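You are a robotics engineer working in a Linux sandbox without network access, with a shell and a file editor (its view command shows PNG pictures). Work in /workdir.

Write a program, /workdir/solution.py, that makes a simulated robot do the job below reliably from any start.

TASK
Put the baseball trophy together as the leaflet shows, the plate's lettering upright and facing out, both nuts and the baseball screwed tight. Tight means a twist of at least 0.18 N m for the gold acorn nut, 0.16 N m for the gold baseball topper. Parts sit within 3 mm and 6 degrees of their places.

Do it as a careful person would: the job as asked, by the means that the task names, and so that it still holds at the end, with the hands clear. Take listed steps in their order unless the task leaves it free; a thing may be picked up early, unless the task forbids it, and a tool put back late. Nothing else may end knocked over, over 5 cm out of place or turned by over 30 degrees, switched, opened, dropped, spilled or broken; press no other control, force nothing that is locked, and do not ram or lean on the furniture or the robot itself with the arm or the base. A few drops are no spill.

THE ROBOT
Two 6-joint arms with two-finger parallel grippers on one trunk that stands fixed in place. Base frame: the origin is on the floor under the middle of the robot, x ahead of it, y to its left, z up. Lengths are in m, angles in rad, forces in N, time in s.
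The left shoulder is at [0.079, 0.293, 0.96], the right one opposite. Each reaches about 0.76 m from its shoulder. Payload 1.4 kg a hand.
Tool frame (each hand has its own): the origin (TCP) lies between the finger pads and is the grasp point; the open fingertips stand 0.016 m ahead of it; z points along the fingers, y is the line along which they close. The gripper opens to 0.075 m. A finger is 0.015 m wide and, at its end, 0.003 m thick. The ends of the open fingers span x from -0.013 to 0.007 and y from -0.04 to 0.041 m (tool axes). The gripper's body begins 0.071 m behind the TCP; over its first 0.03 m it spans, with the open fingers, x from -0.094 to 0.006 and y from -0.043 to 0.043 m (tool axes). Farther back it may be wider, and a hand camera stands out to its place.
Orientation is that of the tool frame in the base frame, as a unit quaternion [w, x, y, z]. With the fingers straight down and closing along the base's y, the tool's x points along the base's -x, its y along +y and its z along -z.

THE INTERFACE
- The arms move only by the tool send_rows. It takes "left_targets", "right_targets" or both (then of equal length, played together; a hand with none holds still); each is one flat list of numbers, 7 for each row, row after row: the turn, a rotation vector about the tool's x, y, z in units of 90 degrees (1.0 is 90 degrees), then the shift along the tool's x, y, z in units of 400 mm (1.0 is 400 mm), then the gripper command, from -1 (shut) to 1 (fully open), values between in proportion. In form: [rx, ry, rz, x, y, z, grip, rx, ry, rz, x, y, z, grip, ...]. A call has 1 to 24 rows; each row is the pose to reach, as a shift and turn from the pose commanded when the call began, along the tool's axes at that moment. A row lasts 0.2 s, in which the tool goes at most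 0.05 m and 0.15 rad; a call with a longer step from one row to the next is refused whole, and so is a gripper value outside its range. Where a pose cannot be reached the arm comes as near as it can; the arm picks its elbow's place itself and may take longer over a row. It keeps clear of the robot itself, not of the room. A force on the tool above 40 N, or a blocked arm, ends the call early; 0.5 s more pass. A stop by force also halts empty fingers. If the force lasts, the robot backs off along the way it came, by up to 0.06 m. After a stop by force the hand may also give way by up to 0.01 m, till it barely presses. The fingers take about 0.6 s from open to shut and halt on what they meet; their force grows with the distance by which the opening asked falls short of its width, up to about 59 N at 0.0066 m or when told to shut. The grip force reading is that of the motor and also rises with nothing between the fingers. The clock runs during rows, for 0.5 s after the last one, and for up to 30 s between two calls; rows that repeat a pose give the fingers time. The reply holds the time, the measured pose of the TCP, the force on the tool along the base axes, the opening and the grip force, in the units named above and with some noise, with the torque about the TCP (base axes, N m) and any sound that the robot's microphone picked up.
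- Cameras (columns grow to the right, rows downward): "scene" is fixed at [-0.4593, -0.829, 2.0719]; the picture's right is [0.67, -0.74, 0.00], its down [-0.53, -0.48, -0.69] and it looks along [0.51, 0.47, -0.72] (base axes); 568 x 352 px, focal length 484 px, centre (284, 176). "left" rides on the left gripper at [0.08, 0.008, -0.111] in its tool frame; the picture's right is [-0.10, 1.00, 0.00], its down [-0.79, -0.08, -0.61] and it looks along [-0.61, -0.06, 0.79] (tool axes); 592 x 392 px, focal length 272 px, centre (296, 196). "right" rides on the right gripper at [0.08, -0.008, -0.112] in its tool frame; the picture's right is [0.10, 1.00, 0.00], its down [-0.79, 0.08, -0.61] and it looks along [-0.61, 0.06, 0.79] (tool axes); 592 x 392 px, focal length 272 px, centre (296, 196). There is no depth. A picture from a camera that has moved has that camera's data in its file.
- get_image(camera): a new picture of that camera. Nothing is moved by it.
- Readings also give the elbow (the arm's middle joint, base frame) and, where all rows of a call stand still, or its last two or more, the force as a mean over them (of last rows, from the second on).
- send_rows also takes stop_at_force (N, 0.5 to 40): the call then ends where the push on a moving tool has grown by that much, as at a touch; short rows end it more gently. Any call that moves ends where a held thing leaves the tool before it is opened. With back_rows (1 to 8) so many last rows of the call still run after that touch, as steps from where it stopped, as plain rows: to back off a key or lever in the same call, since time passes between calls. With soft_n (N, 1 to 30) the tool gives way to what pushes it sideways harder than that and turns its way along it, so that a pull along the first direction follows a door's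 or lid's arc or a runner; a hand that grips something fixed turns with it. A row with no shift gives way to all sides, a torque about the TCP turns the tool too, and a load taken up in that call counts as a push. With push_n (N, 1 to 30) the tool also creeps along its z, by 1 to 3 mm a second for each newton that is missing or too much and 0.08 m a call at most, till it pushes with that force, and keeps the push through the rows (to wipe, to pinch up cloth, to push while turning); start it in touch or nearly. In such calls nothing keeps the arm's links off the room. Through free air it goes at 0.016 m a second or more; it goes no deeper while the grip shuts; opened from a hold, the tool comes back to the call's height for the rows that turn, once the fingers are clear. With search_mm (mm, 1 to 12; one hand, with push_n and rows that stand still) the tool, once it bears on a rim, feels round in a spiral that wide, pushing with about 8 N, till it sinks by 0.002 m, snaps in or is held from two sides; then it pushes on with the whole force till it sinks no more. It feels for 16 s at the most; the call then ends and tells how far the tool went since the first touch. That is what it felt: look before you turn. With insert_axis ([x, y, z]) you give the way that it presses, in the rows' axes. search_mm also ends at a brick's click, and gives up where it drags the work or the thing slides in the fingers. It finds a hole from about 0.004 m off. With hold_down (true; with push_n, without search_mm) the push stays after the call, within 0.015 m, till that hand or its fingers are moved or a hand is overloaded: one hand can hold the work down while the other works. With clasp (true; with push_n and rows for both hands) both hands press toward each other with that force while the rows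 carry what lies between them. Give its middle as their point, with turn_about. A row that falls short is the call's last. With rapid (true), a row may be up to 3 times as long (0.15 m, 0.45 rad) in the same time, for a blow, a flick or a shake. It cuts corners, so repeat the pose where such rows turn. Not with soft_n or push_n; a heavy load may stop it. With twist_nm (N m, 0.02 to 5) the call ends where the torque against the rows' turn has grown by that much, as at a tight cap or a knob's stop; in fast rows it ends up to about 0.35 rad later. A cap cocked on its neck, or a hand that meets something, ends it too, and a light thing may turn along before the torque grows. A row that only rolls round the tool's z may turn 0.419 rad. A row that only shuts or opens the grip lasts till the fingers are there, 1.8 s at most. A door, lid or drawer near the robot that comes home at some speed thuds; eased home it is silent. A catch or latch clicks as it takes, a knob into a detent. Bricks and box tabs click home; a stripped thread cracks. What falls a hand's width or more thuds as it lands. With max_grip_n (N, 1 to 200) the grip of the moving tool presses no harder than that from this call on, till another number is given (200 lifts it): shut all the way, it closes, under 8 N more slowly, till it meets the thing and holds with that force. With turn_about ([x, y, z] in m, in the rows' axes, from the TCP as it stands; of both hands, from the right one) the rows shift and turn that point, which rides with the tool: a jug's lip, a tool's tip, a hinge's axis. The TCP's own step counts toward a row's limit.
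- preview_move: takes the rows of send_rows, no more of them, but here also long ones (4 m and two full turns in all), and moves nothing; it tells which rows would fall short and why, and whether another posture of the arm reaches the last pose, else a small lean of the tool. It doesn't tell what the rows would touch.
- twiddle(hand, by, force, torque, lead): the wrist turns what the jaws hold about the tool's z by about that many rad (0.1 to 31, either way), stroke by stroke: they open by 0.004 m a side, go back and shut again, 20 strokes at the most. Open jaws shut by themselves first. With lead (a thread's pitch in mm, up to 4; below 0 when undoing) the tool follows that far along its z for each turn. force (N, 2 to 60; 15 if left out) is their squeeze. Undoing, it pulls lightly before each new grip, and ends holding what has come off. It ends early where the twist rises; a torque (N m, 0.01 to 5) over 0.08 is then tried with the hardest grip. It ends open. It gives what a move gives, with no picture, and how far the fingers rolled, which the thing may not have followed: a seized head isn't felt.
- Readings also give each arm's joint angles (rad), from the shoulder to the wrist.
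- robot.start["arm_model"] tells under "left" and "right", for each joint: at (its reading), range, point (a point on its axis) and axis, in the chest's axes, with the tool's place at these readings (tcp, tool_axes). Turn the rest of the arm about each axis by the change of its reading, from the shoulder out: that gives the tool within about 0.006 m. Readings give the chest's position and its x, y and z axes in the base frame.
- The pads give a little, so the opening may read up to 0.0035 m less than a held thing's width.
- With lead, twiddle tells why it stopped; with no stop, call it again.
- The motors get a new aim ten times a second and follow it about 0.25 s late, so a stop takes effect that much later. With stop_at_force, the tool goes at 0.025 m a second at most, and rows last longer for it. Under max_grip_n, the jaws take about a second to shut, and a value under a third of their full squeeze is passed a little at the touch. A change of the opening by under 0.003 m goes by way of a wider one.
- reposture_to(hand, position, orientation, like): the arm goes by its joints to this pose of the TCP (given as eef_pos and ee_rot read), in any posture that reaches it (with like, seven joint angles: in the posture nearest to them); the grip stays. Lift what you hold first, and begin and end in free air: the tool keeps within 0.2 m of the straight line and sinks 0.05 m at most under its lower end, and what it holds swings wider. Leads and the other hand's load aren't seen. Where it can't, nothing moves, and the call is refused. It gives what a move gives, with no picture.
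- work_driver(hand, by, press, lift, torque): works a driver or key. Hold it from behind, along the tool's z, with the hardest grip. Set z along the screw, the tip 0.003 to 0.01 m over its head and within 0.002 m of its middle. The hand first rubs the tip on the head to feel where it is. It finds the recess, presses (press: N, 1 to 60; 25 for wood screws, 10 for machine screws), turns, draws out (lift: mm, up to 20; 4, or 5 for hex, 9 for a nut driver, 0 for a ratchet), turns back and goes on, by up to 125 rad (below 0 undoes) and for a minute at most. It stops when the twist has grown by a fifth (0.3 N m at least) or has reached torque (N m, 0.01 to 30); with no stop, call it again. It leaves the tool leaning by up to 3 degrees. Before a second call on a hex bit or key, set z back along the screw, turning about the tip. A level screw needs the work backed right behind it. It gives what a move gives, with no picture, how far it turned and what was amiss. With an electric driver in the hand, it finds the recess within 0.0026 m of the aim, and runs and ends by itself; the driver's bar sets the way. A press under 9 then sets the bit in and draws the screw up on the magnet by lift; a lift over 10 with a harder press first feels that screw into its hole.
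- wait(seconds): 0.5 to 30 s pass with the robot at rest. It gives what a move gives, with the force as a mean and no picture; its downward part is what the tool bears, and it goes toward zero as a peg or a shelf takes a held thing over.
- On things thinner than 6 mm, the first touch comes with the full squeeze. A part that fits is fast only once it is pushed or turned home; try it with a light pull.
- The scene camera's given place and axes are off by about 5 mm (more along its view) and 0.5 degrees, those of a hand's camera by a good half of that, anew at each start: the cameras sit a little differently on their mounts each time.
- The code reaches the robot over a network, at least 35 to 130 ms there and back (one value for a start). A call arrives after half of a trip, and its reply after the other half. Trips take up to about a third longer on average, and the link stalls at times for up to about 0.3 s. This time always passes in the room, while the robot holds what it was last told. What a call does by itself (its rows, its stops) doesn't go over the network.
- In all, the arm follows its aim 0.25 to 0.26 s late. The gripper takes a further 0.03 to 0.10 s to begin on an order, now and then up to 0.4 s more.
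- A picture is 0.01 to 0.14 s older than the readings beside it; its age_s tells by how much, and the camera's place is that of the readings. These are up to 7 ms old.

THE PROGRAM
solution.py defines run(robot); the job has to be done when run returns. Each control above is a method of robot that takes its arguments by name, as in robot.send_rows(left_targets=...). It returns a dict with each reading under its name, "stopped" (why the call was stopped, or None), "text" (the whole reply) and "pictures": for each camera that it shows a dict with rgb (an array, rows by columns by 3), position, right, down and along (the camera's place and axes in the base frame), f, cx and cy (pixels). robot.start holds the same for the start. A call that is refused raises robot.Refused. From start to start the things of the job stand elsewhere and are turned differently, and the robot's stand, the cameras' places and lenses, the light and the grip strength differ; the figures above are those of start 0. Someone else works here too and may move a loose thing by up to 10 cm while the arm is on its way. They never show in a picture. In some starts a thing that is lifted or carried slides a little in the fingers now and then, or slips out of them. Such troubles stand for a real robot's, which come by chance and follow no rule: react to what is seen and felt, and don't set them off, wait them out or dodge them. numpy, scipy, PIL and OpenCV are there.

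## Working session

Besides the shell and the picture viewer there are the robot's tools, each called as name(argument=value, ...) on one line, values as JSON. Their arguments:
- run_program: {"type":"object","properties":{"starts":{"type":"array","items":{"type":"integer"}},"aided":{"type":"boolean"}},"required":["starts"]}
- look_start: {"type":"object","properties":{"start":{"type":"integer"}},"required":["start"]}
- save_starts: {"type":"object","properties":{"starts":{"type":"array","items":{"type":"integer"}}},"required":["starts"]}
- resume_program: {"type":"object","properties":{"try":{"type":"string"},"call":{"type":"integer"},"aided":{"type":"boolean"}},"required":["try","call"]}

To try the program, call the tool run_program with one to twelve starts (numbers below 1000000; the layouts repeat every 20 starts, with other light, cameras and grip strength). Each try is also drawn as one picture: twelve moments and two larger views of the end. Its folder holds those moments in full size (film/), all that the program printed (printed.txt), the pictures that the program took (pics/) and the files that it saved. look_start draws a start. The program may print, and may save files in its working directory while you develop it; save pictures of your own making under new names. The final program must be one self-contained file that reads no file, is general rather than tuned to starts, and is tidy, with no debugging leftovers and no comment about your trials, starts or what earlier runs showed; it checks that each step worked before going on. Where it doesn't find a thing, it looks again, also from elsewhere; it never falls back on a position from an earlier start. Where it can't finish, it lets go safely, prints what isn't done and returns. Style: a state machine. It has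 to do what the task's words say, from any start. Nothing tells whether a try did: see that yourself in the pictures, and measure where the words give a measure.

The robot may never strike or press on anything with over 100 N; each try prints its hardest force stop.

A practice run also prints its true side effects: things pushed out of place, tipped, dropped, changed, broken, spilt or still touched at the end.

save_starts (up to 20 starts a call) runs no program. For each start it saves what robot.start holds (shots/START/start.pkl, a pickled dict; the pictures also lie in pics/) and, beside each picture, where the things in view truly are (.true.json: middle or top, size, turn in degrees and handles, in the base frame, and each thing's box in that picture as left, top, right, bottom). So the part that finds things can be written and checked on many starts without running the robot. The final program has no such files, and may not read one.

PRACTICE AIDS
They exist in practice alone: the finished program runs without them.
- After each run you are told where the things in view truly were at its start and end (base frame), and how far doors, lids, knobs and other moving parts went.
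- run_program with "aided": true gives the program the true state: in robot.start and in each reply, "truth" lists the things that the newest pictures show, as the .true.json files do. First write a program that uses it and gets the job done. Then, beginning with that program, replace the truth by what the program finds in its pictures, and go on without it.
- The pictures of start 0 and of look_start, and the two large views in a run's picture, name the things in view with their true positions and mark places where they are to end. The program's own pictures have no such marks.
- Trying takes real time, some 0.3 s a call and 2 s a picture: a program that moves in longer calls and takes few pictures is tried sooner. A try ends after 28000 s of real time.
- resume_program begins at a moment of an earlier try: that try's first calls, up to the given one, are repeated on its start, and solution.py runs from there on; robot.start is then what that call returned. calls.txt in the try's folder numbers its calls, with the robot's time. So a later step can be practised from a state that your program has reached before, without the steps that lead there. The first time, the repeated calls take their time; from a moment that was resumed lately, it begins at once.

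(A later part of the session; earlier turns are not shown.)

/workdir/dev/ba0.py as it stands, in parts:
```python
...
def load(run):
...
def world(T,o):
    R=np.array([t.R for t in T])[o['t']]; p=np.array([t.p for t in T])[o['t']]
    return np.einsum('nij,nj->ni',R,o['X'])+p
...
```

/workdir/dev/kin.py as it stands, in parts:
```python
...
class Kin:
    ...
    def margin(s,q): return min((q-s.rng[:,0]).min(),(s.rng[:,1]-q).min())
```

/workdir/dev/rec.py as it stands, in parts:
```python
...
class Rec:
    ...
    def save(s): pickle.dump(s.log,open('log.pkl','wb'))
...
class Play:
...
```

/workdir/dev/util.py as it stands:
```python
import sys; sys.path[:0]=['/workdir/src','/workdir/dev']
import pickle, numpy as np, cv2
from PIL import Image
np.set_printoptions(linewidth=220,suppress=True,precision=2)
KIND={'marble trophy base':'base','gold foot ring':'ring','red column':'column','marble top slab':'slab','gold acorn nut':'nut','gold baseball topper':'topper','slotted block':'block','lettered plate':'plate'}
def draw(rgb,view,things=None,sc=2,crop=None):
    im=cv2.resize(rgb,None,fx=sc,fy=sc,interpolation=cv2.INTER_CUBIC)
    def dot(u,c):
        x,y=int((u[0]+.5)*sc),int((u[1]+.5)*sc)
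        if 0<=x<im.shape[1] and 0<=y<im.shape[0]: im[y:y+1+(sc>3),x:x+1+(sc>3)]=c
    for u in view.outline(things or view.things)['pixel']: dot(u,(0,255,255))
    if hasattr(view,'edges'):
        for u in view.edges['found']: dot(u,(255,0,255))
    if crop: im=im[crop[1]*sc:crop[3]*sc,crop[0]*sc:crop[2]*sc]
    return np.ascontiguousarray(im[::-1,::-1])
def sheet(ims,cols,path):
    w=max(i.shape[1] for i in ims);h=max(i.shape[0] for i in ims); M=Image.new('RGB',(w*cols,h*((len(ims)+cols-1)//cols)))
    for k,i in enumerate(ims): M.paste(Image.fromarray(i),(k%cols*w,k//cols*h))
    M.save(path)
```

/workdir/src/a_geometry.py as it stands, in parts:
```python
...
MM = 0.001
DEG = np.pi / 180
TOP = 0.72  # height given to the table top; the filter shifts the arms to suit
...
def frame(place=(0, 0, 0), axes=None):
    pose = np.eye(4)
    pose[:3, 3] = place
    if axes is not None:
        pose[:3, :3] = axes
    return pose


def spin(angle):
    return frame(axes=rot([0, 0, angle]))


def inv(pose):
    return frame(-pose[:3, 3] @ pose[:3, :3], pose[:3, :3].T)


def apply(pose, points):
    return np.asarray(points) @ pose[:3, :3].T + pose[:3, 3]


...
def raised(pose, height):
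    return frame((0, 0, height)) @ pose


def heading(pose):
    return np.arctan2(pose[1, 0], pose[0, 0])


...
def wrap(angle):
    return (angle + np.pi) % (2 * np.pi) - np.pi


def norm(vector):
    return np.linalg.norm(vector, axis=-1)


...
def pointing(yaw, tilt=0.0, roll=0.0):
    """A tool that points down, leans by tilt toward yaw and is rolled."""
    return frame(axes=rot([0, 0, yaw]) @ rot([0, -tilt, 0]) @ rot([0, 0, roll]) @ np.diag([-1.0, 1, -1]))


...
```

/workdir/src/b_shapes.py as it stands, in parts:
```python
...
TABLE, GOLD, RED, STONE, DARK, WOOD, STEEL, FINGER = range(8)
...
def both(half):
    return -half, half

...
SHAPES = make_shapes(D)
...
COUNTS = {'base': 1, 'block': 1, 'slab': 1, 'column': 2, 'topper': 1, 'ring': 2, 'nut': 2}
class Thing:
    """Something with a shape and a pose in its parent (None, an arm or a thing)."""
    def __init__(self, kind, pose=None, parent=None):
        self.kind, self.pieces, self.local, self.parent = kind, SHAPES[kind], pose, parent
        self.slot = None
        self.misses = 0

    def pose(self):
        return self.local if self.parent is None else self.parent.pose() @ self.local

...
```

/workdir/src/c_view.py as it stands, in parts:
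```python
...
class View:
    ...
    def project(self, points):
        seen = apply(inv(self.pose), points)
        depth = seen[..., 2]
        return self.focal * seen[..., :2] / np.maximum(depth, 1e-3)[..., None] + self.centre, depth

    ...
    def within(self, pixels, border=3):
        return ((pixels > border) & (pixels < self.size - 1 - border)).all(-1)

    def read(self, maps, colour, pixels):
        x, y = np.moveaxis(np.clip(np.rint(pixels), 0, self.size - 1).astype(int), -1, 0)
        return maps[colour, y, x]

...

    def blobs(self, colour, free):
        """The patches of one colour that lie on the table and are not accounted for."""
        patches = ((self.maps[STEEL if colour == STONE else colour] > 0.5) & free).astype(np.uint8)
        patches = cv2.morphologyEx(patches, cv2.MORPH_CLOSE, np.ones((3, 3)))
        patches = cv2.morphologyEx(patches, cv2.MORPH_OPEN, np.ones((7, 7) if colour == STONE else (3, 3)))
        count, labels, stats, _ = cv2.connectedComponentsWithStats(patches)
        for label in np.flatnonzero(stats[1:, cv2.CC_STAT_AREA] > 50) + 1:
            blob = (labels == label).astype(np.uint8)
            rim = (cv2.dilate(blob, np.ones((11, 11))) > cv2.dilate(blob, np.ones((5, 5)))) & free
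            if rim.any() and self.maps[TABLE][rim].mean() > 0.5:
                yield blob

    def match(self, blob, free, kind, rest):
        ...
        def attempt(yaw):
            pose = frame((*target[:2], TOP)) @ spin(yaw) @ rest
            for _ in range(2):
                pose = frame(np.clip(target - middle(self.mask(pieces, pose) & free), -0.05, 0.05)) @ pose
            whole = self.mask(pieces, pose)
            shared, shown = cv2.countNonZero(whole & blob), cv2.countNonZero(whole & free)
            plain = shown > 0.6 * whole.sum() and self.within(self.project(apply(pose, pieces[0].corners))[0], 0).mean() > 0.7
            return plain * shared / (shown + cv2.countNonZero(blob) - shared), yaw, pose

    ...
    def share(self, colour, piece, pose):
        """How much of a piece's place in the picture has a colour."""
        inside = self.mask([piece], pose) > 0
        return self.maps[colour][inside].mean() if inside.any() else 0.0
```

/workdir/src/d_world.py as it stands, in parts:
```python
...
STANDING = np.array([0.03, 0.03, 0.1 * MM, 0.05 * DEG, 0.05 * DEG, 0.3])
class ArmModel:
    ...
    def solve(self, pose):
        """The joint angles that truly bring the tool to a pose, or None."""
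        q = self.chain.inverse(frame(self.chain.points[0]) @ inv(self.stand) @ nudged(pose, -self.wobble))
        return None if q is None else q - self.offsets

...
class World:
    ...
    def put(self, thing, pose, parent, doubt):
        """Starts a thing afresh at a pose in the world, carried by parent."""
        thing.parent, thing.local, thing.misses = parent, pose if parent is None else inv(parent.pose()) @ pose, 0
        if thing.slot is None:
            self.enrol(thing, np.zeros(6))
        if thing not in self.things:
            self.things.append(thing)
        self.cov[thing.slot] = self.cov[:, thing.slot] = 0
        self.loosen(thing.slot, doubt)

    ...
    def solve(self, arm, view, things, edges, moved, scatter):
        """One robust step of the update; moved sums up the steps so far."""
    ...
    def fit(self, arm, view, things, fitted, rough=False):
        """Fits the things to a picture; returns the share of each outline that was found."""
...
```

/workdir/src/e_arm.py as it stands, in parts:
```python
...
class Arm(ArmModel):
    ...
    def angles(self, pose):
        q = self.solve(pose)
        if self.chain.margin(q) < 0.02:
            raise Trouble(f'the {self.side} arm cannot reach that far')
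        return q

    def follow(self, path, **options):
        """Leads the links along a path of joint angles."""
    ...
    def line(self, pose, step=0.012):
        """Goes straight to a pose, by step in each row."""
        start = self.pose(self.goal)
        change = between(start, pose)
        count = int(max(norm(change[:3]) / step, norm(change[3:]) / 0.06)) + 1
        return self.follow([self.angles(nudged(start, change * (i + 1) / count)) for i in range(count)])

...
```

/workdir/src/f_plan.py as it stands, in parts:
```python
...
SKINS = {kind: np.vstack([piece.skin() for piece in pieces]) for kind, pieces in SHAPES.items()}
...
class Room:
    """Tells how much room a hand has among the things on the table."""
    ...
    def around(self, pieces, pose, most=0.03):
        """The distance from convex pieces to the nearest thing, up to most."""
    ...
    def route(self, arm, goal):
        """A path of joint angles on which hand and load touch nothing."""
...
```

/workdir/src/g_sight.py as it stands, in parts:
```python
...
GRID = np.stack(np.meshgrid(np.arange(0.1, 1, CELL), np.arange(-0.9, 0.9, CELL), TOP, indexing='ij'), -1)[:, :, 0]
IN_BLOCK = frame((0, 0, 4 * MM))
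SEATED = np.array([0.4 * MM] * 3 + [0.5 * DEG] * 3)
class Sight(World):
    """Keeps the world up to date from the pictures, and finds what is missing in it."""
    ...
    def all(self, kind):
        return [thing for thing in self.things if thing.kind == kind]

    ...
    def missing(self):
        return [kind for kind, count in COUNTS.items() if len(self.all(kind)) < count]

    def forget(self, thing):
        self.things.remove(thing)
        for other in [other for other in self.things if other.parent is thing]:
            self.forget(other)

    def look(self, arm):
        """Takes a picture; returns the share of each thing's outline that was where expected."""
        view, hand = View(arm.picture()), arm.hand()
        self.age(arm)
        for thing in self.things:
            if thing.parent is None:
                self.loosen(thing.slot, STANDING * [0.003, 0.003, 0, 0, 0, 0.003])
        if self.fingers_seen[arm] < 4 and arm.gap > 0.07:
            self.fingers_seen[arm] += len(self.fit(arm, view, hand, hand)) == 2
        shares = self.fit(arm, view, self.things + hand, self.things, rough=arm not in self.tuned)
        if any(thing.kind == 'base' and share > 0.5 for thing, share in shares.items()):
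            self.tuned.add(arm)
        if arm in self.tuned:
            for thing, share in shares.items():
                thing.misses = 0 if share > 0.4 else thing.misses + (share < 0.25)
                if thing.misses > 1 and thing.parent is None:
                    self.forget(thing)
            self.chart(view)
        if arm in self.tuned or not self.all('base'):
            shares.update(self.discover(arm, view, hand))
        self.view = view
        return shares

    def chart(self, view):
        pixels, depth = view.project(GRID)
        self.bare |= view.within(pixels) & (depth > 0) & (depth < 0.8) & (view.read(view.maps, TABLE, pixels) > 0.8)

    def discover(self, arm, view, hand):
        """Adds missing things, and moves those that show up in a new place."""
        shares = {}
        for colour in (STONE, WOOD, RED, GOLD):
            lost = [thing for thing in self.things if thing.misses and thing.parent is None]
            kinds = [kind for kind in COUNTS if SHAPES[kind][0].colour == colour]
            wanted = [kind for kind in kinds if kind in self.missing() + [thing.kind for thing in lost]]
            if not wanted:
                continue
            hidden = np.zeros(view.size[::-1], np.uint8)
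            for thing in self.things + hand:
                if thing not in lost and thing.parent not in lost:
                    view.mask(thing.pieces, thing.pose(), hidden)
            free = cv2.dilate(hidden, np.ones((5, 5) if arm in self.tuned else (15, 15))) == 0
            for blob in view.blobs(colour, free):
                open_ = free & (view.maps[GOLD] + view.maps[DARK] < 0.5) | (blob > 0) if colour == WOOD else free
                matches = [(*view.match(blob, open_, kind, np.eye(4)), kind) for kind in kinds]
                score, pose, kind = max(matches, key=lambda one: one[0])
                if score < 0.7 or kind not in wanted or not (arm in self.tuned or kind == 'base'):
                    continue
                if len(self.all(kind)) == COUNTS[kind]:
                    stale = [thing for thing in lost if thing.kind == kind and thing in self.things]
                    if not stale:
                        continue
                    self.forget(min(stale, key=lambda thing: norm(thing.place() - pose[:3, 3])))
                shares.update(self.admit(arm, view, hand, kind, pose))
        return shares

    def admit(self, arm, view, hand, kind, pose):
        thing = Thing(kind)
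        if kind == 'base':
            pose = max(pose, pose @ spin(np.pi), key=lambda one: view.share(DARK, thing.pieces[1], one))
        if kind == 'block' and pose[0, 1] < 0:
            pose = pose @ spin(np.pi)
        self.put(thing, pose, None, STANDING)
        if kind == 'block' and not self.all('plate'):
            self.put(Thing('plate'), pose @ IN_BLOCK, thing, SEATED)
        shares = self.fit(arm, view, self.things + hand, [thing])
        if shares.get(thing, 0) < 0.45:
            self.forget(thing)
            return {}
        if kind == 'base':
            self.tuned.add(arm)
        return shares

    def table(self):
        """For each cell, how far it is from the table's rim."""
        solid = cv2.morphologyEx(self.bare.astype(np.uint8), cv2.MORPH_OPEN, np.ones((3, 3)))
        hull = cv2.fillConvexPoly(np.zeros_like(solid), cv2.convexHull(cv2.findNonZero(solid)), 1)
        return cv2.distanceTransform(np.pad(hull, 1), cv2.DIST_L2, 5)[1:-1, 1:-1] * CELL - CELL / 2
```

```bash
cd /workdir && python3 - <<'E'
s=open('src/c_view.py').read()
s=s.replace("""    def blobs(self, colour, free):
""","""    def blobs(self, colour, free, known):
""")
s=s.replace("""cv2.dilate(blob, np.ones((5, 5)))) & free
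            if rim.any() and self.maps[TABLE][rim].mean() > 0.5:""","""cv2.dilate(blob, np.ones((5, 5)))) & ~known
            if rim.any() and self.maps[TABLE][rim].mean() > 0.55:""")
s=s.replace("""            plain = shown > 0.6 * whole.sum() and self.within(self.project(apply(pose, pieces[0].corners))[0], 0).mean() > 0.7
""","""            plain = shown > 0.6 * whole.sum() and self.within(self.project(apply(pose, pieces[0].corners))[0], -3).all()
""")
open('src/c_view.py','w').write(s)
s=open('src/g_sight.py').read()
s=s.replace("""            hidden = np.zeros(view.size[::-1], np.uint8)
            for thing in self.things + hand:
                if thing not in lost and thing.parent not in lost:
                    view.mask(thing.pieces, thing.pose(), hidden)
            free = cv2.dilate(hidden, np.ones((5, 5) if arm in self.tuned else (15, 15))) == 0
            for blob in view.blobs(colour, free):
""","""            sure = [thing for thing in self.things if thing not in lost and thing.parent not in lost]
            known = view.cover(sure)
            free = ~known & ~view.cover(hand)
            for blob in view.blobs(colour, free, known):
""")
s=s.replace("""                    continue
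                if len(self.all(kind)) == COUNTS[kind]:""","""                    continue
                if Room(sure).around(SHAPES[kind], pose) < -0.003:
                    continue
                if len(self.all(kind)) == COUNTS[kind]:""")
s=s.replace("""            pose = max(pose, pose @ spin(np.pi), key=lambda one: view.share(DARK, thing.pieces[1], one))
""","""            pose = max(pose, pose @ spin(np.pi), key=lambda one: view.share(DARK, thing.pieces[1], one))
            if view.share(DARK, thing.pieces[1], pose) < 0.3:
                return {}
""")
s=s.replace("""                if thing.misses > 1 and thing.parent is None:""","""                thing.sightings += share > 0.4
                if thing.misses > min(thing.sightings // 2, 1) and thing.parent is None:""")
open('src/g_sight.py','w').write(s)
s=open('src/c_view.py').read()
s=s.replace("""    def blobs(self""","""    def cover(self, things):
        \"\"\"The pixels that these things take up, with a small border.\"\"\"
        mask = np.zeros(self.size[::-1], np.uint8)
        for thing in things:
            self.mask(thing.pieces, thing.pose(), mask)
        return cv2.dilate(mask, np.ones((5, 5))) > 0

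    def blobs(self""")
open('src/c_view.py','w').write(s)
s=open('src/b_shapes.py').read()
s=s.replace("""        self.slot = None
        self.misses = 0
""","""        self.slot, self.sightings, self.misses = None, 0, 0
""")
open('src/b_shapes.py','w').write(s)
E
cat > src/h_job.py <<'E'
from g_sight import *
# ------------------------------------------------------------------ the job

# Places to look from, for the left hand: x, y, z, yaw, tilt.
OUTLOOKS = [(0.30, 0.14, 1.03, -0.25, 0.45), (0.36, 0.22, 0.98, -0.1, 0.7), (0.29, 0.2, 1.0, -0.3, 0.05),
            (0.28, 0.36, 0.99, 0.2, 0.05), (0.33, 0.42, 1.0, 0.35, 0.6)]
PARKED = (0.26, 0.52, 1.0, 0.8, 0.15)


class Job:
    def __init__(self, robot):
        self.robot = robot
        self.arms = [Arm(robot, side) for side in ('right', 'left')]
        self.world = Sight(self.arms)
        self.active = None

    @staticmethod
    def outlook(arm, x, y, z, yaw, tilt):
        side = np.sign(arm.chain.shoulder[1])
        return frame((x, side * y, z)) @ pointing(side * yaw, tilt)

    def travel(self, arm, pose):
        """Brings a hand to a pose on a free way, the other arm first out of its way."""
        for other in self.arms:
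            if other is not arm and self.active in (None, other):
                self.glide(other, self.outlook(other, *PARKED))
        self.active = arm
        self.glide(arm, pose)

    def glide(self, arm, pose):
        room = Room([thing for thing in self.world.things if thing is not arm.held])
        arm.follow(room.route(arm, arm.angles(pose)))

    def survey(self):
        for arm in self.arms:
            for place in OUTLOOKS:
                self.travel(arm, self.outlook(arm, *place))
                self.world.look(arm)
E
cat > dev/harness.py <<'E'
from rec import *
import traceback, time
def truth_of(bot,kind,near):
    c=[t for t in bot.truth if KIND.get(t['name'])==kind]
    return min(c,key=lambda t:np.linalg.norm(np.array(t['centre'])-near)) if c else None
def wrap_run(body):
    def run(robot):
        bot=Rec(robot)
        try: body(bot)
        except Exception: traceback.print_exc(file=sys.stdout)
        finally: bot.save()
    return run
E
cat > solution.py <<'E'
import sys; sys.path.insert(0,'/workdir/dev')
from harness import *
from h_job import *
def body(bot):
    j=Job(bot); j.survey(); print('missing',j.world.missing())
run=wrap_run(body)
E
```

```text
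(no output)
```

run_program(starts=[1,2,6,10,16,17], aided=true)

```text
start 1: the program ran to its end; ended at 43 s after 22 calls; force stops 0; side effects: none; picture: runs/010_start1/film.png
truly, at the start (base frame, m): lettered plate middle [0.565, 0.189, 0.744], turned -100.0 degrees; gold foot ring middle [0.639, 0.144, 0.728], turned 49.0 degrees; red column middle [0.767, 0.2, 0.762], turned 161.0 degrees; gold foot ring middle [0.459, -0.218, 0.728], turned 74.0 degrees; red column middle [0.564, -0.294, 0.762], turned -96.0 degrees; marble top slab middle [0.485, -0.413, 0.733], turned 175.0 degrees; gold acorn nut middle [0.513, 0.3, 0.74], turned 53.0 degrees; gold acorn nut middle [0.668, -0.272, 0.74], turned -39.0 degrees; gold baseball topper middle [0.455, 0.112, 0.763], turned -143.0 degrees; slotted block middle [0.565, 0.189, 0.726], turned -100.0 degrees; marble trophy base middle [0.61, -0.056, 0.796], turned -93.0 degrees
truly, at the end (base frame, m): lettered plate middle [0.565, 0.189, 0.744], turned -100.0 degrees; gold foot ring middle [0.639, 0.144, 0.728], turned 49.0 degrees; red column middle [0.767, 0.2, 0.762], turned 161.0 degrees; gold foot ring middle [0.459, -0.218, 0.728], turned 74.0 degrees; red column middle [0.564, -0.294, 0.762], turned -96.0 degrees; marble top slab middle [0.485, -0.413, 0.733], turned 175.0 degrees; gold acorn nut middle [0.513, 0.3, 0.74], turned 53.0 degrees; gold acorn nut middle [0.668, -0.272, 0.74], turned -39.0 degrees; gold baseball topper middle [0.455, 0.112, 0.763], turned -143.0 degrees; slotted block middle [0.565, 0.189, 0.726], turned -100.0 degrees
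missing []

start 2: the program ran to its end; ended at 43 s after 22 calls; force stops 0; side effects: none; picture: runs/010_start2/film.png
truly, at the start (base frame, m): lettered plate middle [0.395, 0.182, 0.744], turned -93.0 degrees; gold foot ring middle [0.55, 0.197, 0.728], turned 13.0 degrees; red column middle [0.609, 0.155, 0.762], turned 140.0 degrees; gold foot ring middle [0.544, -0.179, 0.728], turned 35.0 degrees; red column middle [0.411, -0.41, 0.762], turned 146.0 degrees; marble top slab middle [0.479, -0.308, 0.733], turned -47.0 degrees; gold acorn nut middle [0.41, 0.305, 0.74], turned -108.0 degrees; gold acorn nut middle [0.375, -0.147, 0.74], turned 104.0 degrees; gold baseball topper middle [0.418, 0.418, 0.763], turned -67.0 degrees; slotted block middle [0.395, 0.182, 0.726], turned -93.0 degrees; marble trophy base middle [0.504, -0.021, 0.796], turned -93.0 degrees
truly, at the end (base frame, m): gold foot ring middle [0.55, 0.197, 0.728], turned 13.0 degrees; red column middle [0.609, 0.155, 0.762], turned 140.0 degrees; gold foot ring middle [0.544, -0.179, 0.728], turned 35.0 degrees; red column middle [0.411, -0.41, 0.762], turned 146.0 degrees; marble top slab middle [0.479, -0.308, 0.733], turned -47.0 degrees; gold acorn nut middle [0.41, 0.305, 0.74], turned -108.0 degrees; gold baseball topper middle [0.418, 0.418, 0.763], turned -67.0 degrees
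missing []

start 6: the program ran to its end; ended at 42 s after 22 calls; force stops 0; side effects: none; picture: runs/010_start6/film.png
truly, at the start (base frame, m): lettered plate middle [0.376, 0.044, 0.744], turned -105.0 degrees; gold foot ring middle [0.438, -0.021, 0.728], turned 51.0 degrees; red column middle [0.358, -0.124, 0.762], turned 50.0 degrees; gold foot ring middle [0.401, -0.376, 0.728], turned 16.0 degrees; red column middle [0.636, -0.521, 0.762], turned 116.0 degrees; marble top slab middle [0.303, -0.478, 0.733], turned -106.0 degrees; gold acorn nut middle [0.543, 0.156, 0.74], turned -82.0 degrees; gold acorn nut middle [0.467, -0.544, 0.74], turned -157.0 degrees; gold baseball topper middle [0.586, 0.073, 0.763], turned -118.0 degrees; slotted block middle [0.376, 0.044, 0.726], turned -105.0 degrees; marble trophy base middle [0.468, -0.198, 0.796], turned -93.0 degrees; leaflet middle [0.745, -0.213, 0.853], turned -94.0 degrees
truly, at the end (base frame, m): lettered plate middle [0.376, 0.044, 0.744], turned -105.0 degrees; gold foot ring middle [0.438, -0.021, 0.728], turned 51.0 degrees; red column middle [0.358, -0.124, 0.762], turned 50.0 degrees; gold foot ring middle [0.401, -0.376, 0.728], turned 16.0 degrees; red column middle [0.636, -0.521, 0.762], turned 116.0 degrees; marble top slab middle [0.303, -0.478, 0.733], turned -106.0 degrees; gold acorn nut middle [0.543, 0.156, 0.74], turned -82.0 degrees; gold acorn nut middle [0.467, -0.544, 0.74], turned -157.0 degrees; gold baseball topper middle [0.586, 0.073, 0.763], turned -118.0 degrees; folded grey jeans middle [0.515, 0.572, 0.76], turned -92.0 degrees; folded grey jeans middle [0.523, 0.573, 0.733], turned -95.0 degrees
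missing []

start 10: the program ran to its end; ended at 42 s after 22 calls; force stops 0; side effects: none; picture: runs/010_start10/film.png
truly, at the start (base frame, m): lettered plate middle [0.391, 0.22, 0.744], turned -68.0 degrees; gold foot ring middle [0.525, 0.178, 0.728], turned 55.0 degrees; red column middle [0.441, 0.114, 0.762], turned -42.0 degrees; gold foot ring middle [0.555, -0.202, 0.728], turned 54.0 degrees; red column middle [0.557, -0.281, 0.762], turned 44.0 degrees; marble top slab middle [0.375, -0.239, 0.733], turned -69.0 degrees; gold acorn nut middle [0.382, 0.083, 0.74], turned -38.0 degrees; gold acorn nut middle [0.61, -0.318, 0.74], turned -68.0 degrees; gold baseball topper middle [0.448, 0.415, 0.763], turned 38.0 degrees; slotted block middle [0.391, 0.22, 0.726], turned -68.0 degrees; marble trophy base middle [0.504, -0.021, 0.796], turned -93.0 degrees
truly, at the end (base frame, m): lettered plate middle [0.391, 0.22, 0.744], turned -68.0 degrees; gold foot ring middle [0.525, 0.178, 0.728], turned 55.0 degrees; red column middle [0.441, 0.114, 0.762], turned -42.0 degrees; gold foot ring middle [0.555, -0.202, 0.728], turned 54.0 degrees; red column middle [0.557, -0.281, 0.762], turned 44.0 degrees; marble top slab middle [0.375, -0.239, 0.733], turned -69.0 degrees; gold acorn nut middle [0.382, 0.083, 0.74], turned -38.0 degrees; gold acorn nut middle [0.61, -0.318, 0.74], turned -68.0 degrees; gold baseball topper middle [0.448, 0.415, 0.763], turned 38.0 degrees; slotted block middle [0.391, 0.22, 0.726], turned -68.0 degrees
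missing []

start 16: the program ran to its end; ended at 42 s after 22 calls; force stops 0; side effects: none; picture: runs/010_start16/film.png
truly, at the start (base frame, m): lettered plate middle [0.286, -0.038, 0.744], turned -67.0 degrees; gold foot ring middle [0.383, 0.056, 0.728], turned 62.0 degrees; red column middle [0.5, -0.027, 0.762], turned 62.0 degrees; gold foot ring middle [0.46, -0.351, 0.728], turned 31.0 degrees; red column middle [0.331, -0.389, 0.762], turned -89.0 degrees; marble top slab middle [0.412, -0.507, 0.733], turned -95.0 degrees; gold acorn nut middle [0.554, 0.052, 0.74], turned 52.0 degrees; gold acorn nut middle [0.302, -0.296, 0.74], turned -144.0 degrees; gold baseball topper middle [0.498, 0.228, 0.763], turned -95.0 degrees; slotted block middle [0.286, -0.038, 0.726], turned -67.0 degrees; marble trophy base middle [0.433, -0.162, 0.796], turned -93.0 degrees; leaflet middle [0.713, -0.184, 0.853], turned -95.0 degrees
truly, at the end (base frame, m): lettered plate middle [0.286, -0.038, 0.744], turned -67.0 degrees; gold foot ring middle [0.383, 0.056, 0.728], turned 62.0 degrees; red column middle [0.5, -0.027, 0.762], turned 62.0 degrees; gold foot ring middle [0.46, -0.351, 0.728], turned 31.0 degrees; red column middle [0.331, -0.389, 0.762], turned -89.0 degrees; marble top slab middle [0.412, -0.507, 0.733], turned -95.0 degrees; gold acorn nut middle [0.554, 0.052, 0.74], turned 52.0 degrees; gold acorn nut middle [0.302, -0.296, 0.74], turned -144.0 degrees; gold baseball topper middle [0.498, 0.228, 0.763], turned -95.0 degrees; folded grey jeans middle [0.48, 0.607, 0.76], turned -92.0 degrees; folded grey jeans middle [0.488, 0.608, 0.733], turned -95.0 degrees
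missing []

start 17: the program ran to its end; ended at 43 s after 22 calls; force stops 0; side effects: none; picture: runs/010_start17/film.png
truly, at the start (base frame, m): lettered plate middle [0.446, -0.048, 0.744], turned -63.0 degrees; gold foot ring middle [0.558, -0.02, 0.728], turned 47.0 degrees; red column middle [0.522, 0.107, 0.762], turned -49.0 degrees; gold foot ring middle [0.527, -0.403, 0.728], turned 62.0 degrees; red column middle [0.615, -0.46, 0.762], turned 98.0 degrees; marble top slab middle [0.416, -0.479, 0.733], turned 51.0 degrees; gold acorn nut middle [0.491, 0.052, 0.74], turned 115.0 degrees; gold acorn nut middle [0.709, -0.659, 0.74], turned 83.0 degrees; gold baseball topper middle [0.41, -0.182, 0.763], turned 134.0 degrees; folded grey jeans middle [0.621, 0.537, 0.76], turned -92.0 degrees; folded grey jeans middle [0.629, 0.537, 0.733], turned -95.0 degrees
truly, at the end (base frame, m): lettered plate middle [0.446, -0.048, 0.744], turned -63.0 degrees; gold foot ring middle [0.558, -0.02, 0.728], turned 47.0 degrees; red column middle [0.522, 0.107, 0.762], turned -49.0 degrees; gold foot ring middle [0.527, -0.403, 0.728], turned 62.0 degrees; red column middle [0.615, -0.46, 0.762], turned 98.0 degrees; marble top slab middle [0.416, -0.479, 0.733], turned 51.0 degrees; gold acorn nut middle [0.491, 0.052, 0.74], turned 115.0 degrees; gold acorn nut middle [0.709, -0.659, 0.74], turned 83.0 degrees; gold baseball topper middle [0.41, -0.182, 0.763], turned 134.0 degrees; folded grey jeans middle [0.621, 0.537, 0.76], turned -92.0 degrees; folded grey jeans middle [0.629, 0.537, 0.733], turned -95.0 degrees
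missing []
```

```bash
cd /workdir && cat > tmp/t13.py <<'E'
import sys; sys.path.insert(0,'/workdir/dev')
from harness import *
from h_job import *
for run in sys.argv[1:]:
    bot=Play(run); j=Job(bot); W=j.world; look=W.look; prev=[]
    def lk(arm):
        global prev
        s=look(arm)
        ch=['+'+t.kind for t in W.things if t not in prev]+['-'+t.kind for t in prev if t not in W.things]+['?%s%.2f'%(t.kind,x) for t,x in s.items() if x<.5]; prev=list(W.things)
        print(arm.side[0],*ch,end=' | '); return s
    W.look=lk; j.survey()
    truth={}
    for n,a,r in bot.log:
        for t in r.get('truth',[]): truth.setdefault((t['name'],tuple(t['centre'])),t)
    print('\n',run,'missing',W.missing())
    for t in W.things:
        c=min((x for x in truth.values() if KIND.get(x['name'])==t.kind),key=lambda x:norm(np.array(x['centre'][:2])-t.place()[:2]))
        print(t.kind,np.round((t.place()[:2]-c['centre'][:2])*1000),round(wrap(heading(t.pose())-c['yaw']*DEG)/DEG) if t.kind not in ROUND else '',end='; ')
    T=W.table(); B=W.one('base').place(); print('\nbase',B,'edge',[round(GRID[np.argmax(T[:,k]>0),80,0]-B[0],3) for k in (50,70,90,110)],'y',GRID[0,np.flatnonzero(T[40]>0)[[0,-1]],1]-B[1])
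E
python3 tmp/t13.py 010_start1 010_start2 010_start6 010_start10 010_start16 010_start17 | sed 's/np.float64//g'
```

```text
r +base +slab +block +plate +column +ring +topper +nut +nut | r +column +ring ?slab0.32 ?plate0.45 | r | r | r ?slab0.41 | l | l -slab ?slab0.00 ?plate0.17 | l +slab | l | l | 
 010_start1 missing []
base [ 1. -0.] 0; block [-0.  0.] 0; plate [-1.  0.] 0; column [-1. -0.] ; ring [ 0. -1.] ; topper [-1. -0.] ; nut [-0. -1.] ; nut [1. 0.] ; column [0. 0.] ; ring [-0.  0.] ; slab [ 1. -0.] -180; 
base [ 0.61 -0.06  0.72] edge [(-0.271), (-0.261), (-0.251), (-0.241)] y [-0.59  0.61]
r +base +block +plate +column +ring +nut +topper +ring | r | r +slab +column +nut | r | r ?base0.45 | l | l | l | l | l | 
 010_start2 missing []
base [ 1. -7.] 0; block [ 1. -6.] 0; plate [ 1. -6.] 0; column [ 1. -7.] ; ring [ 0. -7.] ; nut [ 1. -7.] ; topper [ 1. -6.] ; ring [ 1. -7.] ; slab [-0. -7.] -180; column [-1. -6.] ; nut [ 0. -6.] ; 
base [ 0.5  -0.03  0.72] edge [(-0.265), (-0.255), (-0.245), (-0.235)] y [-0.6  0.6]
r | r | r +base +block +plate +column +ring +nut | r +slab +column +topper ?nut0.34 | r +nut | l +ring +nut -nut ?nut0.00 | l | l | l | l | 
 010_start6 missing []
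base [-3. -5.] 0; block [-3. -5.] 0; plate [-3. -5.] 0; column [-4. -5.] ; ring [-4. -5.] ; slab [-4. -4.] -180; column [-4. -6.] ; topper [-4. -5.] ; nut [-4. -6.] ; ring [-4. -5.] ; nut [-2. -4.] ; 
base [ 0.47 -0.2   0.72] edge [(-0.245), (-0.235), (-0.235), (-0.215)] y [-0.6  0.6]
r +base +block +plate +column +column +nut +ring +topper | r +nut +ring | r +slab | r | r | l | l | l | l | l | 
 010_start10 missing []
base [ 2. -1.] -1; block [ 3. -0.] -1; plate [ 3. -0.] -1; column [-0. -1.] ; column [ 3. -1.] ; nut [ 2. -1.] ; ring [ 1. -1.] ; topper [ 4. -0.] ; nut [ 0. -2.] ; ring [ 3. -2.] ; slab [ 1. -1.] 180; 
base [ 0.51 -0.02  0.72] edge [(-0.266), (-0.256), (-0.246), (-0.236)] y [-0.6  0.6]
r | r | r +base +block +plate +column +column +nut +ring +ring +topper | r +slab | r | l +nut | l | l | l | l | 
 010_start16 missing []
base [ 1. -0.] 0; block [0. 0.] 0; plate [0. 0.] 0; column [ 0. -0.] ; column [-0.  0.] ; nut [ 0. -0.] ; ring [1. 1.] ; ring [-0.  0.] ; topper [-1.  1.] ; slab [1. 0.] 180; nut [1. 0.] ; 
base [ 0.43 -0.16  0.72] edge [(-0.234), (-0.234), (-0.234), (-0.224)] y [-0.6  0.6]
r +base +block +plate +column +column +topper +ring +nut +ring | r +nut | r | r +slab ?plate0.19 | r | l | l | l | l | l | 
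 010_start17 missing []
base [2. 6.] 0; block [1. 5.] 0; plate [1. 5.] 0; column [3. 5.] ; column [0. 6.] ; topper [1. 5.] ; ring [3. 5.] ; nut [1. 6.] ; ring [1. 6.] ; nut [4. 6.] ; slab [3. 5.] 0; 
base [ 0.58 -0.23  0.72] edge [(-0.257), (-0.247), (-0.237), (-0.227)] y [-0.59  0.61]
```

```bash
cd /workdir && python3 - <<'E'
s=open('src/g_sight.py').read()
i=s.index("        if arm in self.tuned:\n            for thing, share"); j=s.index("        if arm in self.tuned or not self.all('base'):")
s=s[:i]+'''        if arm in self.tuned:
            for thing, share in shares.items():
                thing.doubted = share < 0.3
                if thing.doubted and thing.parent is None and self.vacant(view, thing, hand):
                    self.forget(thing)
            self.chart(view)
'''+s[j:]
s=s.replace('''    def chart(self, view):''','''    def vacant(self, view, thing, hand):
        """Tells if the picture shows the bare table where a thing should be."""
        shown = (view.mask(thing.pieces, thing.pose()) > 0) & ~view.cover(hand)
        return shown.any() and view.maps[TABLE][shown].mean() > 0.6

    def chart(self, view):''')
s=s.replace("if thing.misses and thing.parent is None]","if thing.doubted and thing.parent is None]")
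i=s.index("                if len(self.all(kind)) == COUNTS[kind]:"); j=s.index("    def table(self):")
s=s[:i]+'''                stale = [thing for thing in self.all(kind) if thing in lost and thing.doubted]
                if stale:
                    thing = min(stale, key=lambda thing: norm(thing.place() - pose[:3, 3]))
                    shares.update(self.admit(arm, view, hand, thing, pose))
                elif kind in self.missing():
                    shares.update(self.admit(arm, view, hand, Thing(kind), pose))
        return shares

    def admit(self, arm, view, hand, thing, pose):
        if thing.kind == 'base':
            pose = max(pose, pose @ spin(np.pi), key=lambda one: view.share(DARK, thing.pieces[1], one))
            if view.share(DARK, thing.pieces[1], pose) < 0.3:
                return {}
        if thing.kind == 'block' and pose[0, 1] < 0:
            pose = pose @ spin(np.pi)
        self.put(thing, pose, None, STANDING)
        if thing.kind == 'block' and not self.all('plate'):
            self.put(Thing('plate'), pose @ IN_BLOCK, thing, SEATED)
        shares = self.fit(arm, view, self.things + hand, [thing])
        if shares.get(thing, 0) < 0.4:
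            self.forget(thing)
            return {}
        if thing.kind == 'base':
            self.tuned.add(arm)
        return shares

'''+s[j:]
open('src/g_sight.py','w').write(s)
s=open('src/b_shapes.py').read()
s=s.replace("self.slot, self.sightings, self.misses = None, 0, 0","self.slot, self.doubted = None, False")
open('src/b_shapes.py','w').write(s)
s=open('src/d_world.py').read()
s=s.replace("""        thing.parent, thing.local, thing.misses = parent, pose if parent is None else inv(parent.pose()) @ pose, 0
""","""        thing.parent, thing.doubted = parent, False
        thing.local = pose if parent is None else inv(parent.pose()) @ pose
""")
open('src/d_world.py','w').write(s)
E
cat > src/h_grasp.py <<'E'
from g_sight import *
from collections import namedtuple
# ------------------------------------------------------------------- grasps

# Where each kind is held: the place on it, how far ahead of the TCP, its width there,
# and how far the tool may lean while it is mounted.
Hold = namedtuple('Hold', 'place depth width tilt')
HOLDS = {
    'base': Hold((0, -30.3, 29.5), 11, 16, 45),
    'plate': Hold((0, 0, 29), 9, 3, 45),
    'ring': Hold((0, 0, 5.5), 11.5, 42, 0),
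    'column': Hold((0, 0, 58), 3, 30, 0),
    'slab': Hold((0, 0, 17.5), 11, 6, 0),
    'nut': Hold((0, 0, 7.5), 10, 26, 0),
    'topper': Hold((0, 0, 59.7), 0, 54, 0),
}

# The leaflet's steps: the place of each part on the base, and the height at which it enters.
Step = namedtuple('Step', 'kind place entry')
STEPS = [Step('plate', (0, -30.3, 26), 34)] + [
    Step(kind, (x, 9.5, height), 151)
    for kind, height, xs in (('ring', 24, both(62)), ('column', 40, both(62)), ('slab', 125, [0]),
                             ('nut', 137, both(62)), ('topper', 137, [0])) for x in xs]
HOVER, BACK_OFF = 0.007, 0.06

Plan = namedtuple('Plan', 'cost arm tool goal')
Load = namedtuple('Load', 'kind local')


def wide(kind):
    """The opening with which the fingers come to a part."""
    return min(OPEN, (HOLDS[kind].width + 36) * MM)


def backed(tool, distance=BACK_OFF):
    return tool @ frame((0, 0, -distance))


def hovering(step, seat):
    return raised(seat, (step.entry - step.place[2]) * MM + HOVER)


def strain(arm, tool):
    """What a pose costs: more near a joint's stop or full stretch, endless out of reach."""
    q = arm.solve(tool)
    if arm.chain.margin(q) < 0.05 or q[2] < 0.45:
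        return np.inf
    return 0.25 * q[5] ** 2 + 2 * max(0, 0.9 - q[2]) + 2 * max(0, 0.2 - arm.chain.margin(q))


def crowding(room, arm, tool, opening, load=None, touching=False):
    """What the lack of room costs."""
    clearance = room.clearance(arm, arm.solve(tool), opening, load, touching)
    return np.inf if clearance < 0.005 else 40 * max(0, 0.02 - clearance)


def cheapest(options, extra):
    """The option with the least cost, working out the extra cost only as far as needed."""
    best = None
    for option in sorted((one for one in options if one.cost < np.inf), key=lambda one: one.cost):
        if best is not None and option.cost >= best.cost:
            break
        option = extra(option)
        if option is not None and option.cost < (np.inf if best is None else best.cost):
            best = option
    return best


def grasps(arm, kind, pose, most=70):
    """The ways within reach to hold a part, with the fingers closing on a level line."""
    hold = HOLDS[kind]
    lengthwise = kind in ('plate', 'base')
    yaws = heading(pose) + np.arange(0, 360, 180 if lengthwise else 15) * DEG
    tilts = [tilt for tilt in ((-45, -35, -25, -15) if lengthwise else ()) + (0, 15, 25, 35, 45, 50, 55, 60, 65) if abs(tilt) <= most]
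    for yaw, tilt, along in itertools.product(yaws, np.array(tilts) * DEG, (0, -12, 12, -22, 22) if lengthwise else (0,)):
        place = apply(pose, (np.array(hold.place) + (along, 0, 0)) * MM)
        tool = frame(place) @ pointing(yaw, tilt) @ frame((-4 * MM * np.sin(tilt), 0, -hold.depth * MM))
        cost = strain(arm, tool)
        if cost < np.inf:
            cost += strain(arm, backed(tool)) + strain(arm, raised(tool, 0.02))
            yield Plan(cost / 3 + 2 * abs(tilt) + abs(along) / 40, arm, tool, None)


def approach_cost(plan, kind, room):
    return max(crowding(room, plan.arm, tool, wide(kind), touching=True) for tool in (plan.tool, backed(plan.tool, 0.04)))


def seating(arm, load, step, base, room):
    """The best turn in which to bring a held part to its place on the base."""
    turns = {'plate': [0], 'slab': [0, 180]}.get(step.kind, range(0, 360, 15))
    options = []
    for turn in turns:
        seat = base @ frame(np.array(step.place) * MM) @ spin(turn * DEG)
        top = hovering(step, seat) @ inv(load.local)
        cost = strain(arm, raised(top, 0.006))
        if cost < np.inf:
            facing = abs(wrap(heading(top) - heading(base) + np.pi / 2))
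            options.append(Plan(cost + strain(arm, lowest(step, seat, load)) + 0.3 * facing * (step.kind != 'plate'), arm, top, seat))

    def extra(option):
        opening = (HOLDS[step.kind].width + 12) * MM
        return option._replace(cost=option.cost + max(
            crowding(room, arm, tool, opening) for tool in (option.tool, lowest(step, option.goal, load))))
    return cheapest(options, extra)


def lowest(step, seat, load):
    """The tool's pose as it lets go of a part; a ring slides down the rest of its rod."""
    return raised(seat, 0.058 if step.kind == 'ring' else 0) @ inv(load.local)


def mounting(arms, kind, pose, step, base, room, room_at_base):
    """The best way to take a part from a pose and mount it without setting it down."""
    def extra(plan):
        cost = approach_cost(plan, kind, room)
        seat = cost < np.inf and seating(plan.arm, Load(kind, inv(plan.tool) @ pose), step, base, room_at_base)
        return plan._replace(cost=plan.cost + cost + seat.cost, goal=seat.goal) if seat else None
    return cheapest([plan for arm in arms for plan in grasps(arm, kind, pose, HOLDS[kind].tilt)], extra)
E
cat > tmp/fake.py <<'E'
import sys; sys.path.insert(0,'/workdir/dev')
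from util import *
import json,glob
from h_grasp import *
BASES={8:(0.575,-0.128),12:(0.54,-0.234),17:(0.575,-0.234),18:(0.61,-0.128)}
def layout(s):
    d={}
    for f in glob.glob(f'/workdir/shots/{s}/pics/*.true.json'):
        for t in json.load(open(f))['things']: d[(t['name'],tuple(t['centre']))]=t
    T=[t for t in d.values() if t['name'] in KIND]
    if s in BASES: T.append(dict(name='marble trophy base',centre=BASES[s],yaw=-93))
    if not any('block' in t['name'] for t in T): T.append(dict([t for t in T if 'plate' in t['name']][0],name='slotted block'))
    return T
class Bot: pass
def fill(W,s):
    for t in sorted(layout(s),key=lambda t:'plate' in t['name']):
        k=KIND[t['name']]; P=frame([*t['centre'][:2],TOP])@spin(t['yaw']*DEG)
        if k=='plate': W.put(Thing(k),P@IN_BLOCK,W.one('block'),SEATED)
        else: W.put(Thing(k),P,None,STANDING)
    L=apply(inv(W.one('base').pose()),GRID); W.bare=(abs(L[...,0])<.6)&(L[...,1]>-.24)&((L[...,1]<.18)|((L[...,1]<.4)&(abs(L[...,0])>.24)))
def bot(s):
    b=Bot(); b.start=pickle.load(open(f'/workdir/shots/{s}/start.pkl','rb')); return b
E
cat > tmp/t14.py <<'E'
from fake import *
import time
for s in range(20):
    b=bot(s); arms=[Arm(b,h) for h in ('right','left')]; W=Sight(arms); fill(W,s); out=[]
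    for t in W.things:
        if t.kind=='block': continue
        room=Room([x for x in W.things if x is not t and not (t.kind=='block')]+([] if t.kind!='base' else []))
        if t.kind=='base': room.points=np.vstack([room.points,apply(t.pose(),SKINS['base'][SKINS['base'][:,2]>.04])])
        p=cheapest([g for a in arms for g in grasps(a,t.kind,t.pose())],lambda g:g._replace(cost=g.cost+approach_cost(g,t.kind,room)))
        out.append(t.kind[:2]+':'+('NONE%s'%t.place()[:2] if p is None else '%s%d/%.1f'%(p.arm.side[0],round(np.degrees(np.arccos(-p.tool[2,2]))),p.cost)))
    print(s,*sorted(out))
s=0; b=bot(s); arms=[Arm(b,h) for h in ('right','left')]
for kind,step in (('column',STEPS[3]),('plate',STEPS[0])):
  for a in arms[:1] if kind=='column' else arms:
    print(kind,a.side)
    for x in np.arange(.5,.27,-.03):
        row=''
        for y in np.arange(.05,-.4,-.03):
            B=Thing('base',frame((x,y,TOP))@spin(-93*DEG)); room=Room([B]); P=frame((.4,-.3 if a.side=='right' else .12,TOP))@spin(-93*DEG)
            p=mounting([a],kind,P,step,B.pose(),Room([]),room); row+='  -  ' if p is None else ' %.1f '%p.cost if kind=='column' else ' %3d '%round(np.degrees(np.arcsin(-p.tool[2,0])))
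        print('%.2f'%x,row)
E
cd tmp; time python3 t14.py
```

```text
0 ba:NONE[ 0.57 -0.02] co:l0/0.0 co:r0/0.0 nu:l0/0.4 nu:r0/0.0 pl:l0/0.7 ri:l25/0.9 ri:r25/1.1 sl:r0/0.0 to:l35/1.4
1 ba:NONE[ 0.61 -0.06] co:l60/2.7 co:r15/0.5 nu:l0/0.0 nu:r35/1.7 pl:l0/1.2 ri:l35/1.2 ri:r0/0.0 sl:r0/0.0 to:l0/0.0
2 ba:NONE[ 0.5  -0.02] co:l25/0.9 co:r0/0.0 nu:l0/0.0 nu:r0/0.2 pl:l0/0.6 ri:l0/0.8 ri:r15/0.6 sl:r0/0.0 to:l0/0.0
3 ba:NONE[ 0.57 -0.09] co:r0/0.0 co:r0/0.3 nu:l15/0.9 nu:r0/0.0 pl:l0/0.8 ri:l35/1.3 ri:r0/0.0 sl:r15/0.5 to:l0/0.0
4 ba:NONE[ 0.54 -0.06] co:l0/0.0 co:r0/0.0 nu:l15/0.6 nu:r25/0.9 pl:l0/0.7 ri:l35/1.2 ri:r0/0.0 sl:r0/0.0 to:l35/1.2
5 ba:NONE[ 0.5  -0.09] co:l0/0.0 co:r0/0.0 nu:l25/1.0 nu:r0/0.4 pl:l0/0.8 ri:l35/1.3 ri:r0/0.5 sl:r0/0.0 to:l0/0.0
6 ba:NONE[ 0.47 -0.2 ] co:r0/0.0 co:r35/1.4 nu:l0/0.6 nu:r0/0.2 pl:r0/0.4 ri:r0/0.0 ri:r0/0.1 sl:r0/0.0 to:l25/1.0
7 ba:NONE[ 0.57 -0.09] co:l45/1.6 co:r0/0.0 nu:l0/0.0 nu:r25/0.9 pl:l0/0.7 ri:NONE[0.69 0.11] ri:r15/0.5 sl:r0/0.0 to:r0/0.0
8 ba:NONE[ 0.57 -0.13] co:l55/1.9 co:r0/0.2 nu:l0/0.0 nu:r0/0.3 pl:l0/0.7 ri:l25/1.0 ri:r25/0.9 sl:r0/0.0 to:r0/0.0
9 ba:NONE[ 0.57 -0.02] co:l35/1.3 co:r0/0.0 nu:l15/0.6 nu:r15/0.5 pl:l0/0.5 ri:l0/0.9 ri:r0/0.0 sl:r0/0.0 to:l0/0.0
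10 ba:NONE[ 0.5  -0.02] co:l0/0.1 co:r15/0.5 nu:l0/0.4 nu:r15/1.3 pl:l0/0.7 ri:l0/0.2 ri:r0/0.6 sl:r0/0.0 to:l0/0.0
11 ba:NONE[ 0.54 -0.2 ] co:l45/1.6 co:r50/1.8 nu:l0/0.3 nu:r0/0.0 pl:r0/0.4 ri:r0/0.4 ri:r25/1.5 sl:r0/0.0 to:l0/0.0
12 ba:NONE[ 0.54 -0.23] co:l45/1.6 co:r0/0.0 nu:l15/0.5 nu:r0/0.0 pl:l35/1.6 ri:l0/0.4 ri:r15/0.9 sl:r0/0.0 to:r0/0.0
13 ba:NONE[ 0.57 -0.09] co:l60/2.2 co:r0/0.0 nu:l15/0.6 nu:r25/1.1 pl:l0/0.7 ri:l15/0.6 ri:r15/0.5 sl:r0/0.0 to:l0/0.0
14 ba:NONE[ 0.5  -0.16] co:l25/0.9 co:r15/0.5 nu:l25/1.2 nu:r15/0.9 pl:r0/0.2 ri:l0/0.4 ri:r0/0.5 sl:r0/0.0 to:l0/0.0
15 ba:NONE[ 0.5  -0.16] co:l0/0.0 co:r0/0.5 nu:l0/0.0 nu:r0/0.3 pl:l0/0.4 ri:l25/0.9 ri:r0/0.4 sl:r0/0.0 to:l0/0.0
16 ba:NONE[ 0.43 -0.16] co:r0/0.0 co:r15/0.5 nu:l25/0.9 nu:r0/0.1 pl:l0/0.2 ri:l0/0.0 ri:r0/0.0 sl:r0/0.0 to:l0/0.0
17 ba:NONE[ 0.57 -0.23] co:l15/0.5 co:r25/1.1 nu:NONE[ 0.71 -0.66] nu:l0/0.5 pl:r0/0.7 ri:r0/0.4 ri:r25/0.9 sl:r0/0.0 to:r0/0.0
18 ba:NONE[ 0.61 -0.13] co:l55/1.9 co:r15/0.5 nu:l0/0.0 nu:r25/0.9 pl:l0/0.6 ri:l35/1.6 ri:r0/0.4 sl:r0/0.0 to:l0/0.0
19 ba:NONE[ 0.54 -0.13] co:r0/0.0 co:r35/1.2 nu:l35/1.6 nu:r0/0.0 pl:l0/0.6 ri:l15/0.8 ri:r0/0.0 sl:r15/0.6 to:l15/0.5
column right
0.50   -    -    -    -    -    -    -    -    -    -   2.6  2.4  2.3  2.2  2.1  2.2 
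0.47   -    -    -    -    -    -    -   3.2  2.3  1.8  1.6  1.3  1.1  1.1  1.1  1.1 
0.44   -    -    -    -    -    -   2.1  1.6  1.1  0.8  0.6  0.5  0.4  0.4  0.4  0.4 
0.41   -    -    -    -   2.9  1.7  1.2  0.7  0.5  0.4  0.4  0.3  0.3  0.3  0.3  0.3 
0.38   -    -    -   2.4  1.8  1.0  0.6  0.5  0.4  0.3  0.3  0.3  0.3  0.3  0.3  0.3 
0.35   -    -   2.6  1.5  0.8  0.6  0.5  0.4  0.4  0.4  0.3  0.3  0.3  0.3  0.3  0.3 
0.32   -   3.0  1.6  0.9  0.6  0.5  0.4  0.4  0.4  0.4  0.3  0.3  0.3  0.3  0.3  0.3 
0.29   -   1.8  1.0  0.7  0.5  0.5  0.5  0.4  0.4  0.4  0.3  0.3  0.3  0.3  0.3  0.3 
plate right
0.50   25   25   25   25   25   25   25   25   25   25   25   25   25   25   15   15 
0.47   25   25   25   25   25   25   25   25   25   25   25   25   25   25   15   15 
0.44   25   25   25   25   25   25   25   25   25   25   25   25   25   15   15   15 
0.41   25   25   25   25   25   25   25   25   25   25   25   25   25   15   15   15 
0.38   25   25   25   25   25   25   25   25   25   25   25   25   25   15   15   15 
0.35   25   25   25   25   25   25   25   25   25   25   25   25   25   15   15   15 
0.32   25   25   25   25   25   25   25   25   25   25   25   25   25   15   15   15 
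0.29   25   25   25   25   25   25   25   25   25   25   25   25   25   15   15   15 
plate left
0.50   15   15   15   15   35   35   45   45   -    -    -    -    -    -    -    -  
0.47   15   15   15   15   15   35   35   45   45   -    -    -    -    -    -    -  
0.44   15   15   15   15   15   15   35   35   45   45   -    -    -    -    -    -  
0.41   15   15   15   15   15   15   15   35   35   45   -    -    -    -    -    -  
0.38   15   15   15   15   15   15   15   15   35   35   45   -    -    -    -    -  
0.35   15   15   15   15   15   15   15   15   35   35   45   45   -    -    -    -  
0.32   15   15   15   15   15   15   15   15   15   35   35   45   -    -    -    -  
0.29   15   15   15   15   15   15   15   15   15   35   35   45   45   -    -    -  
real	2m54.009s
user	2m51.101s
sys	0m0.171s
```

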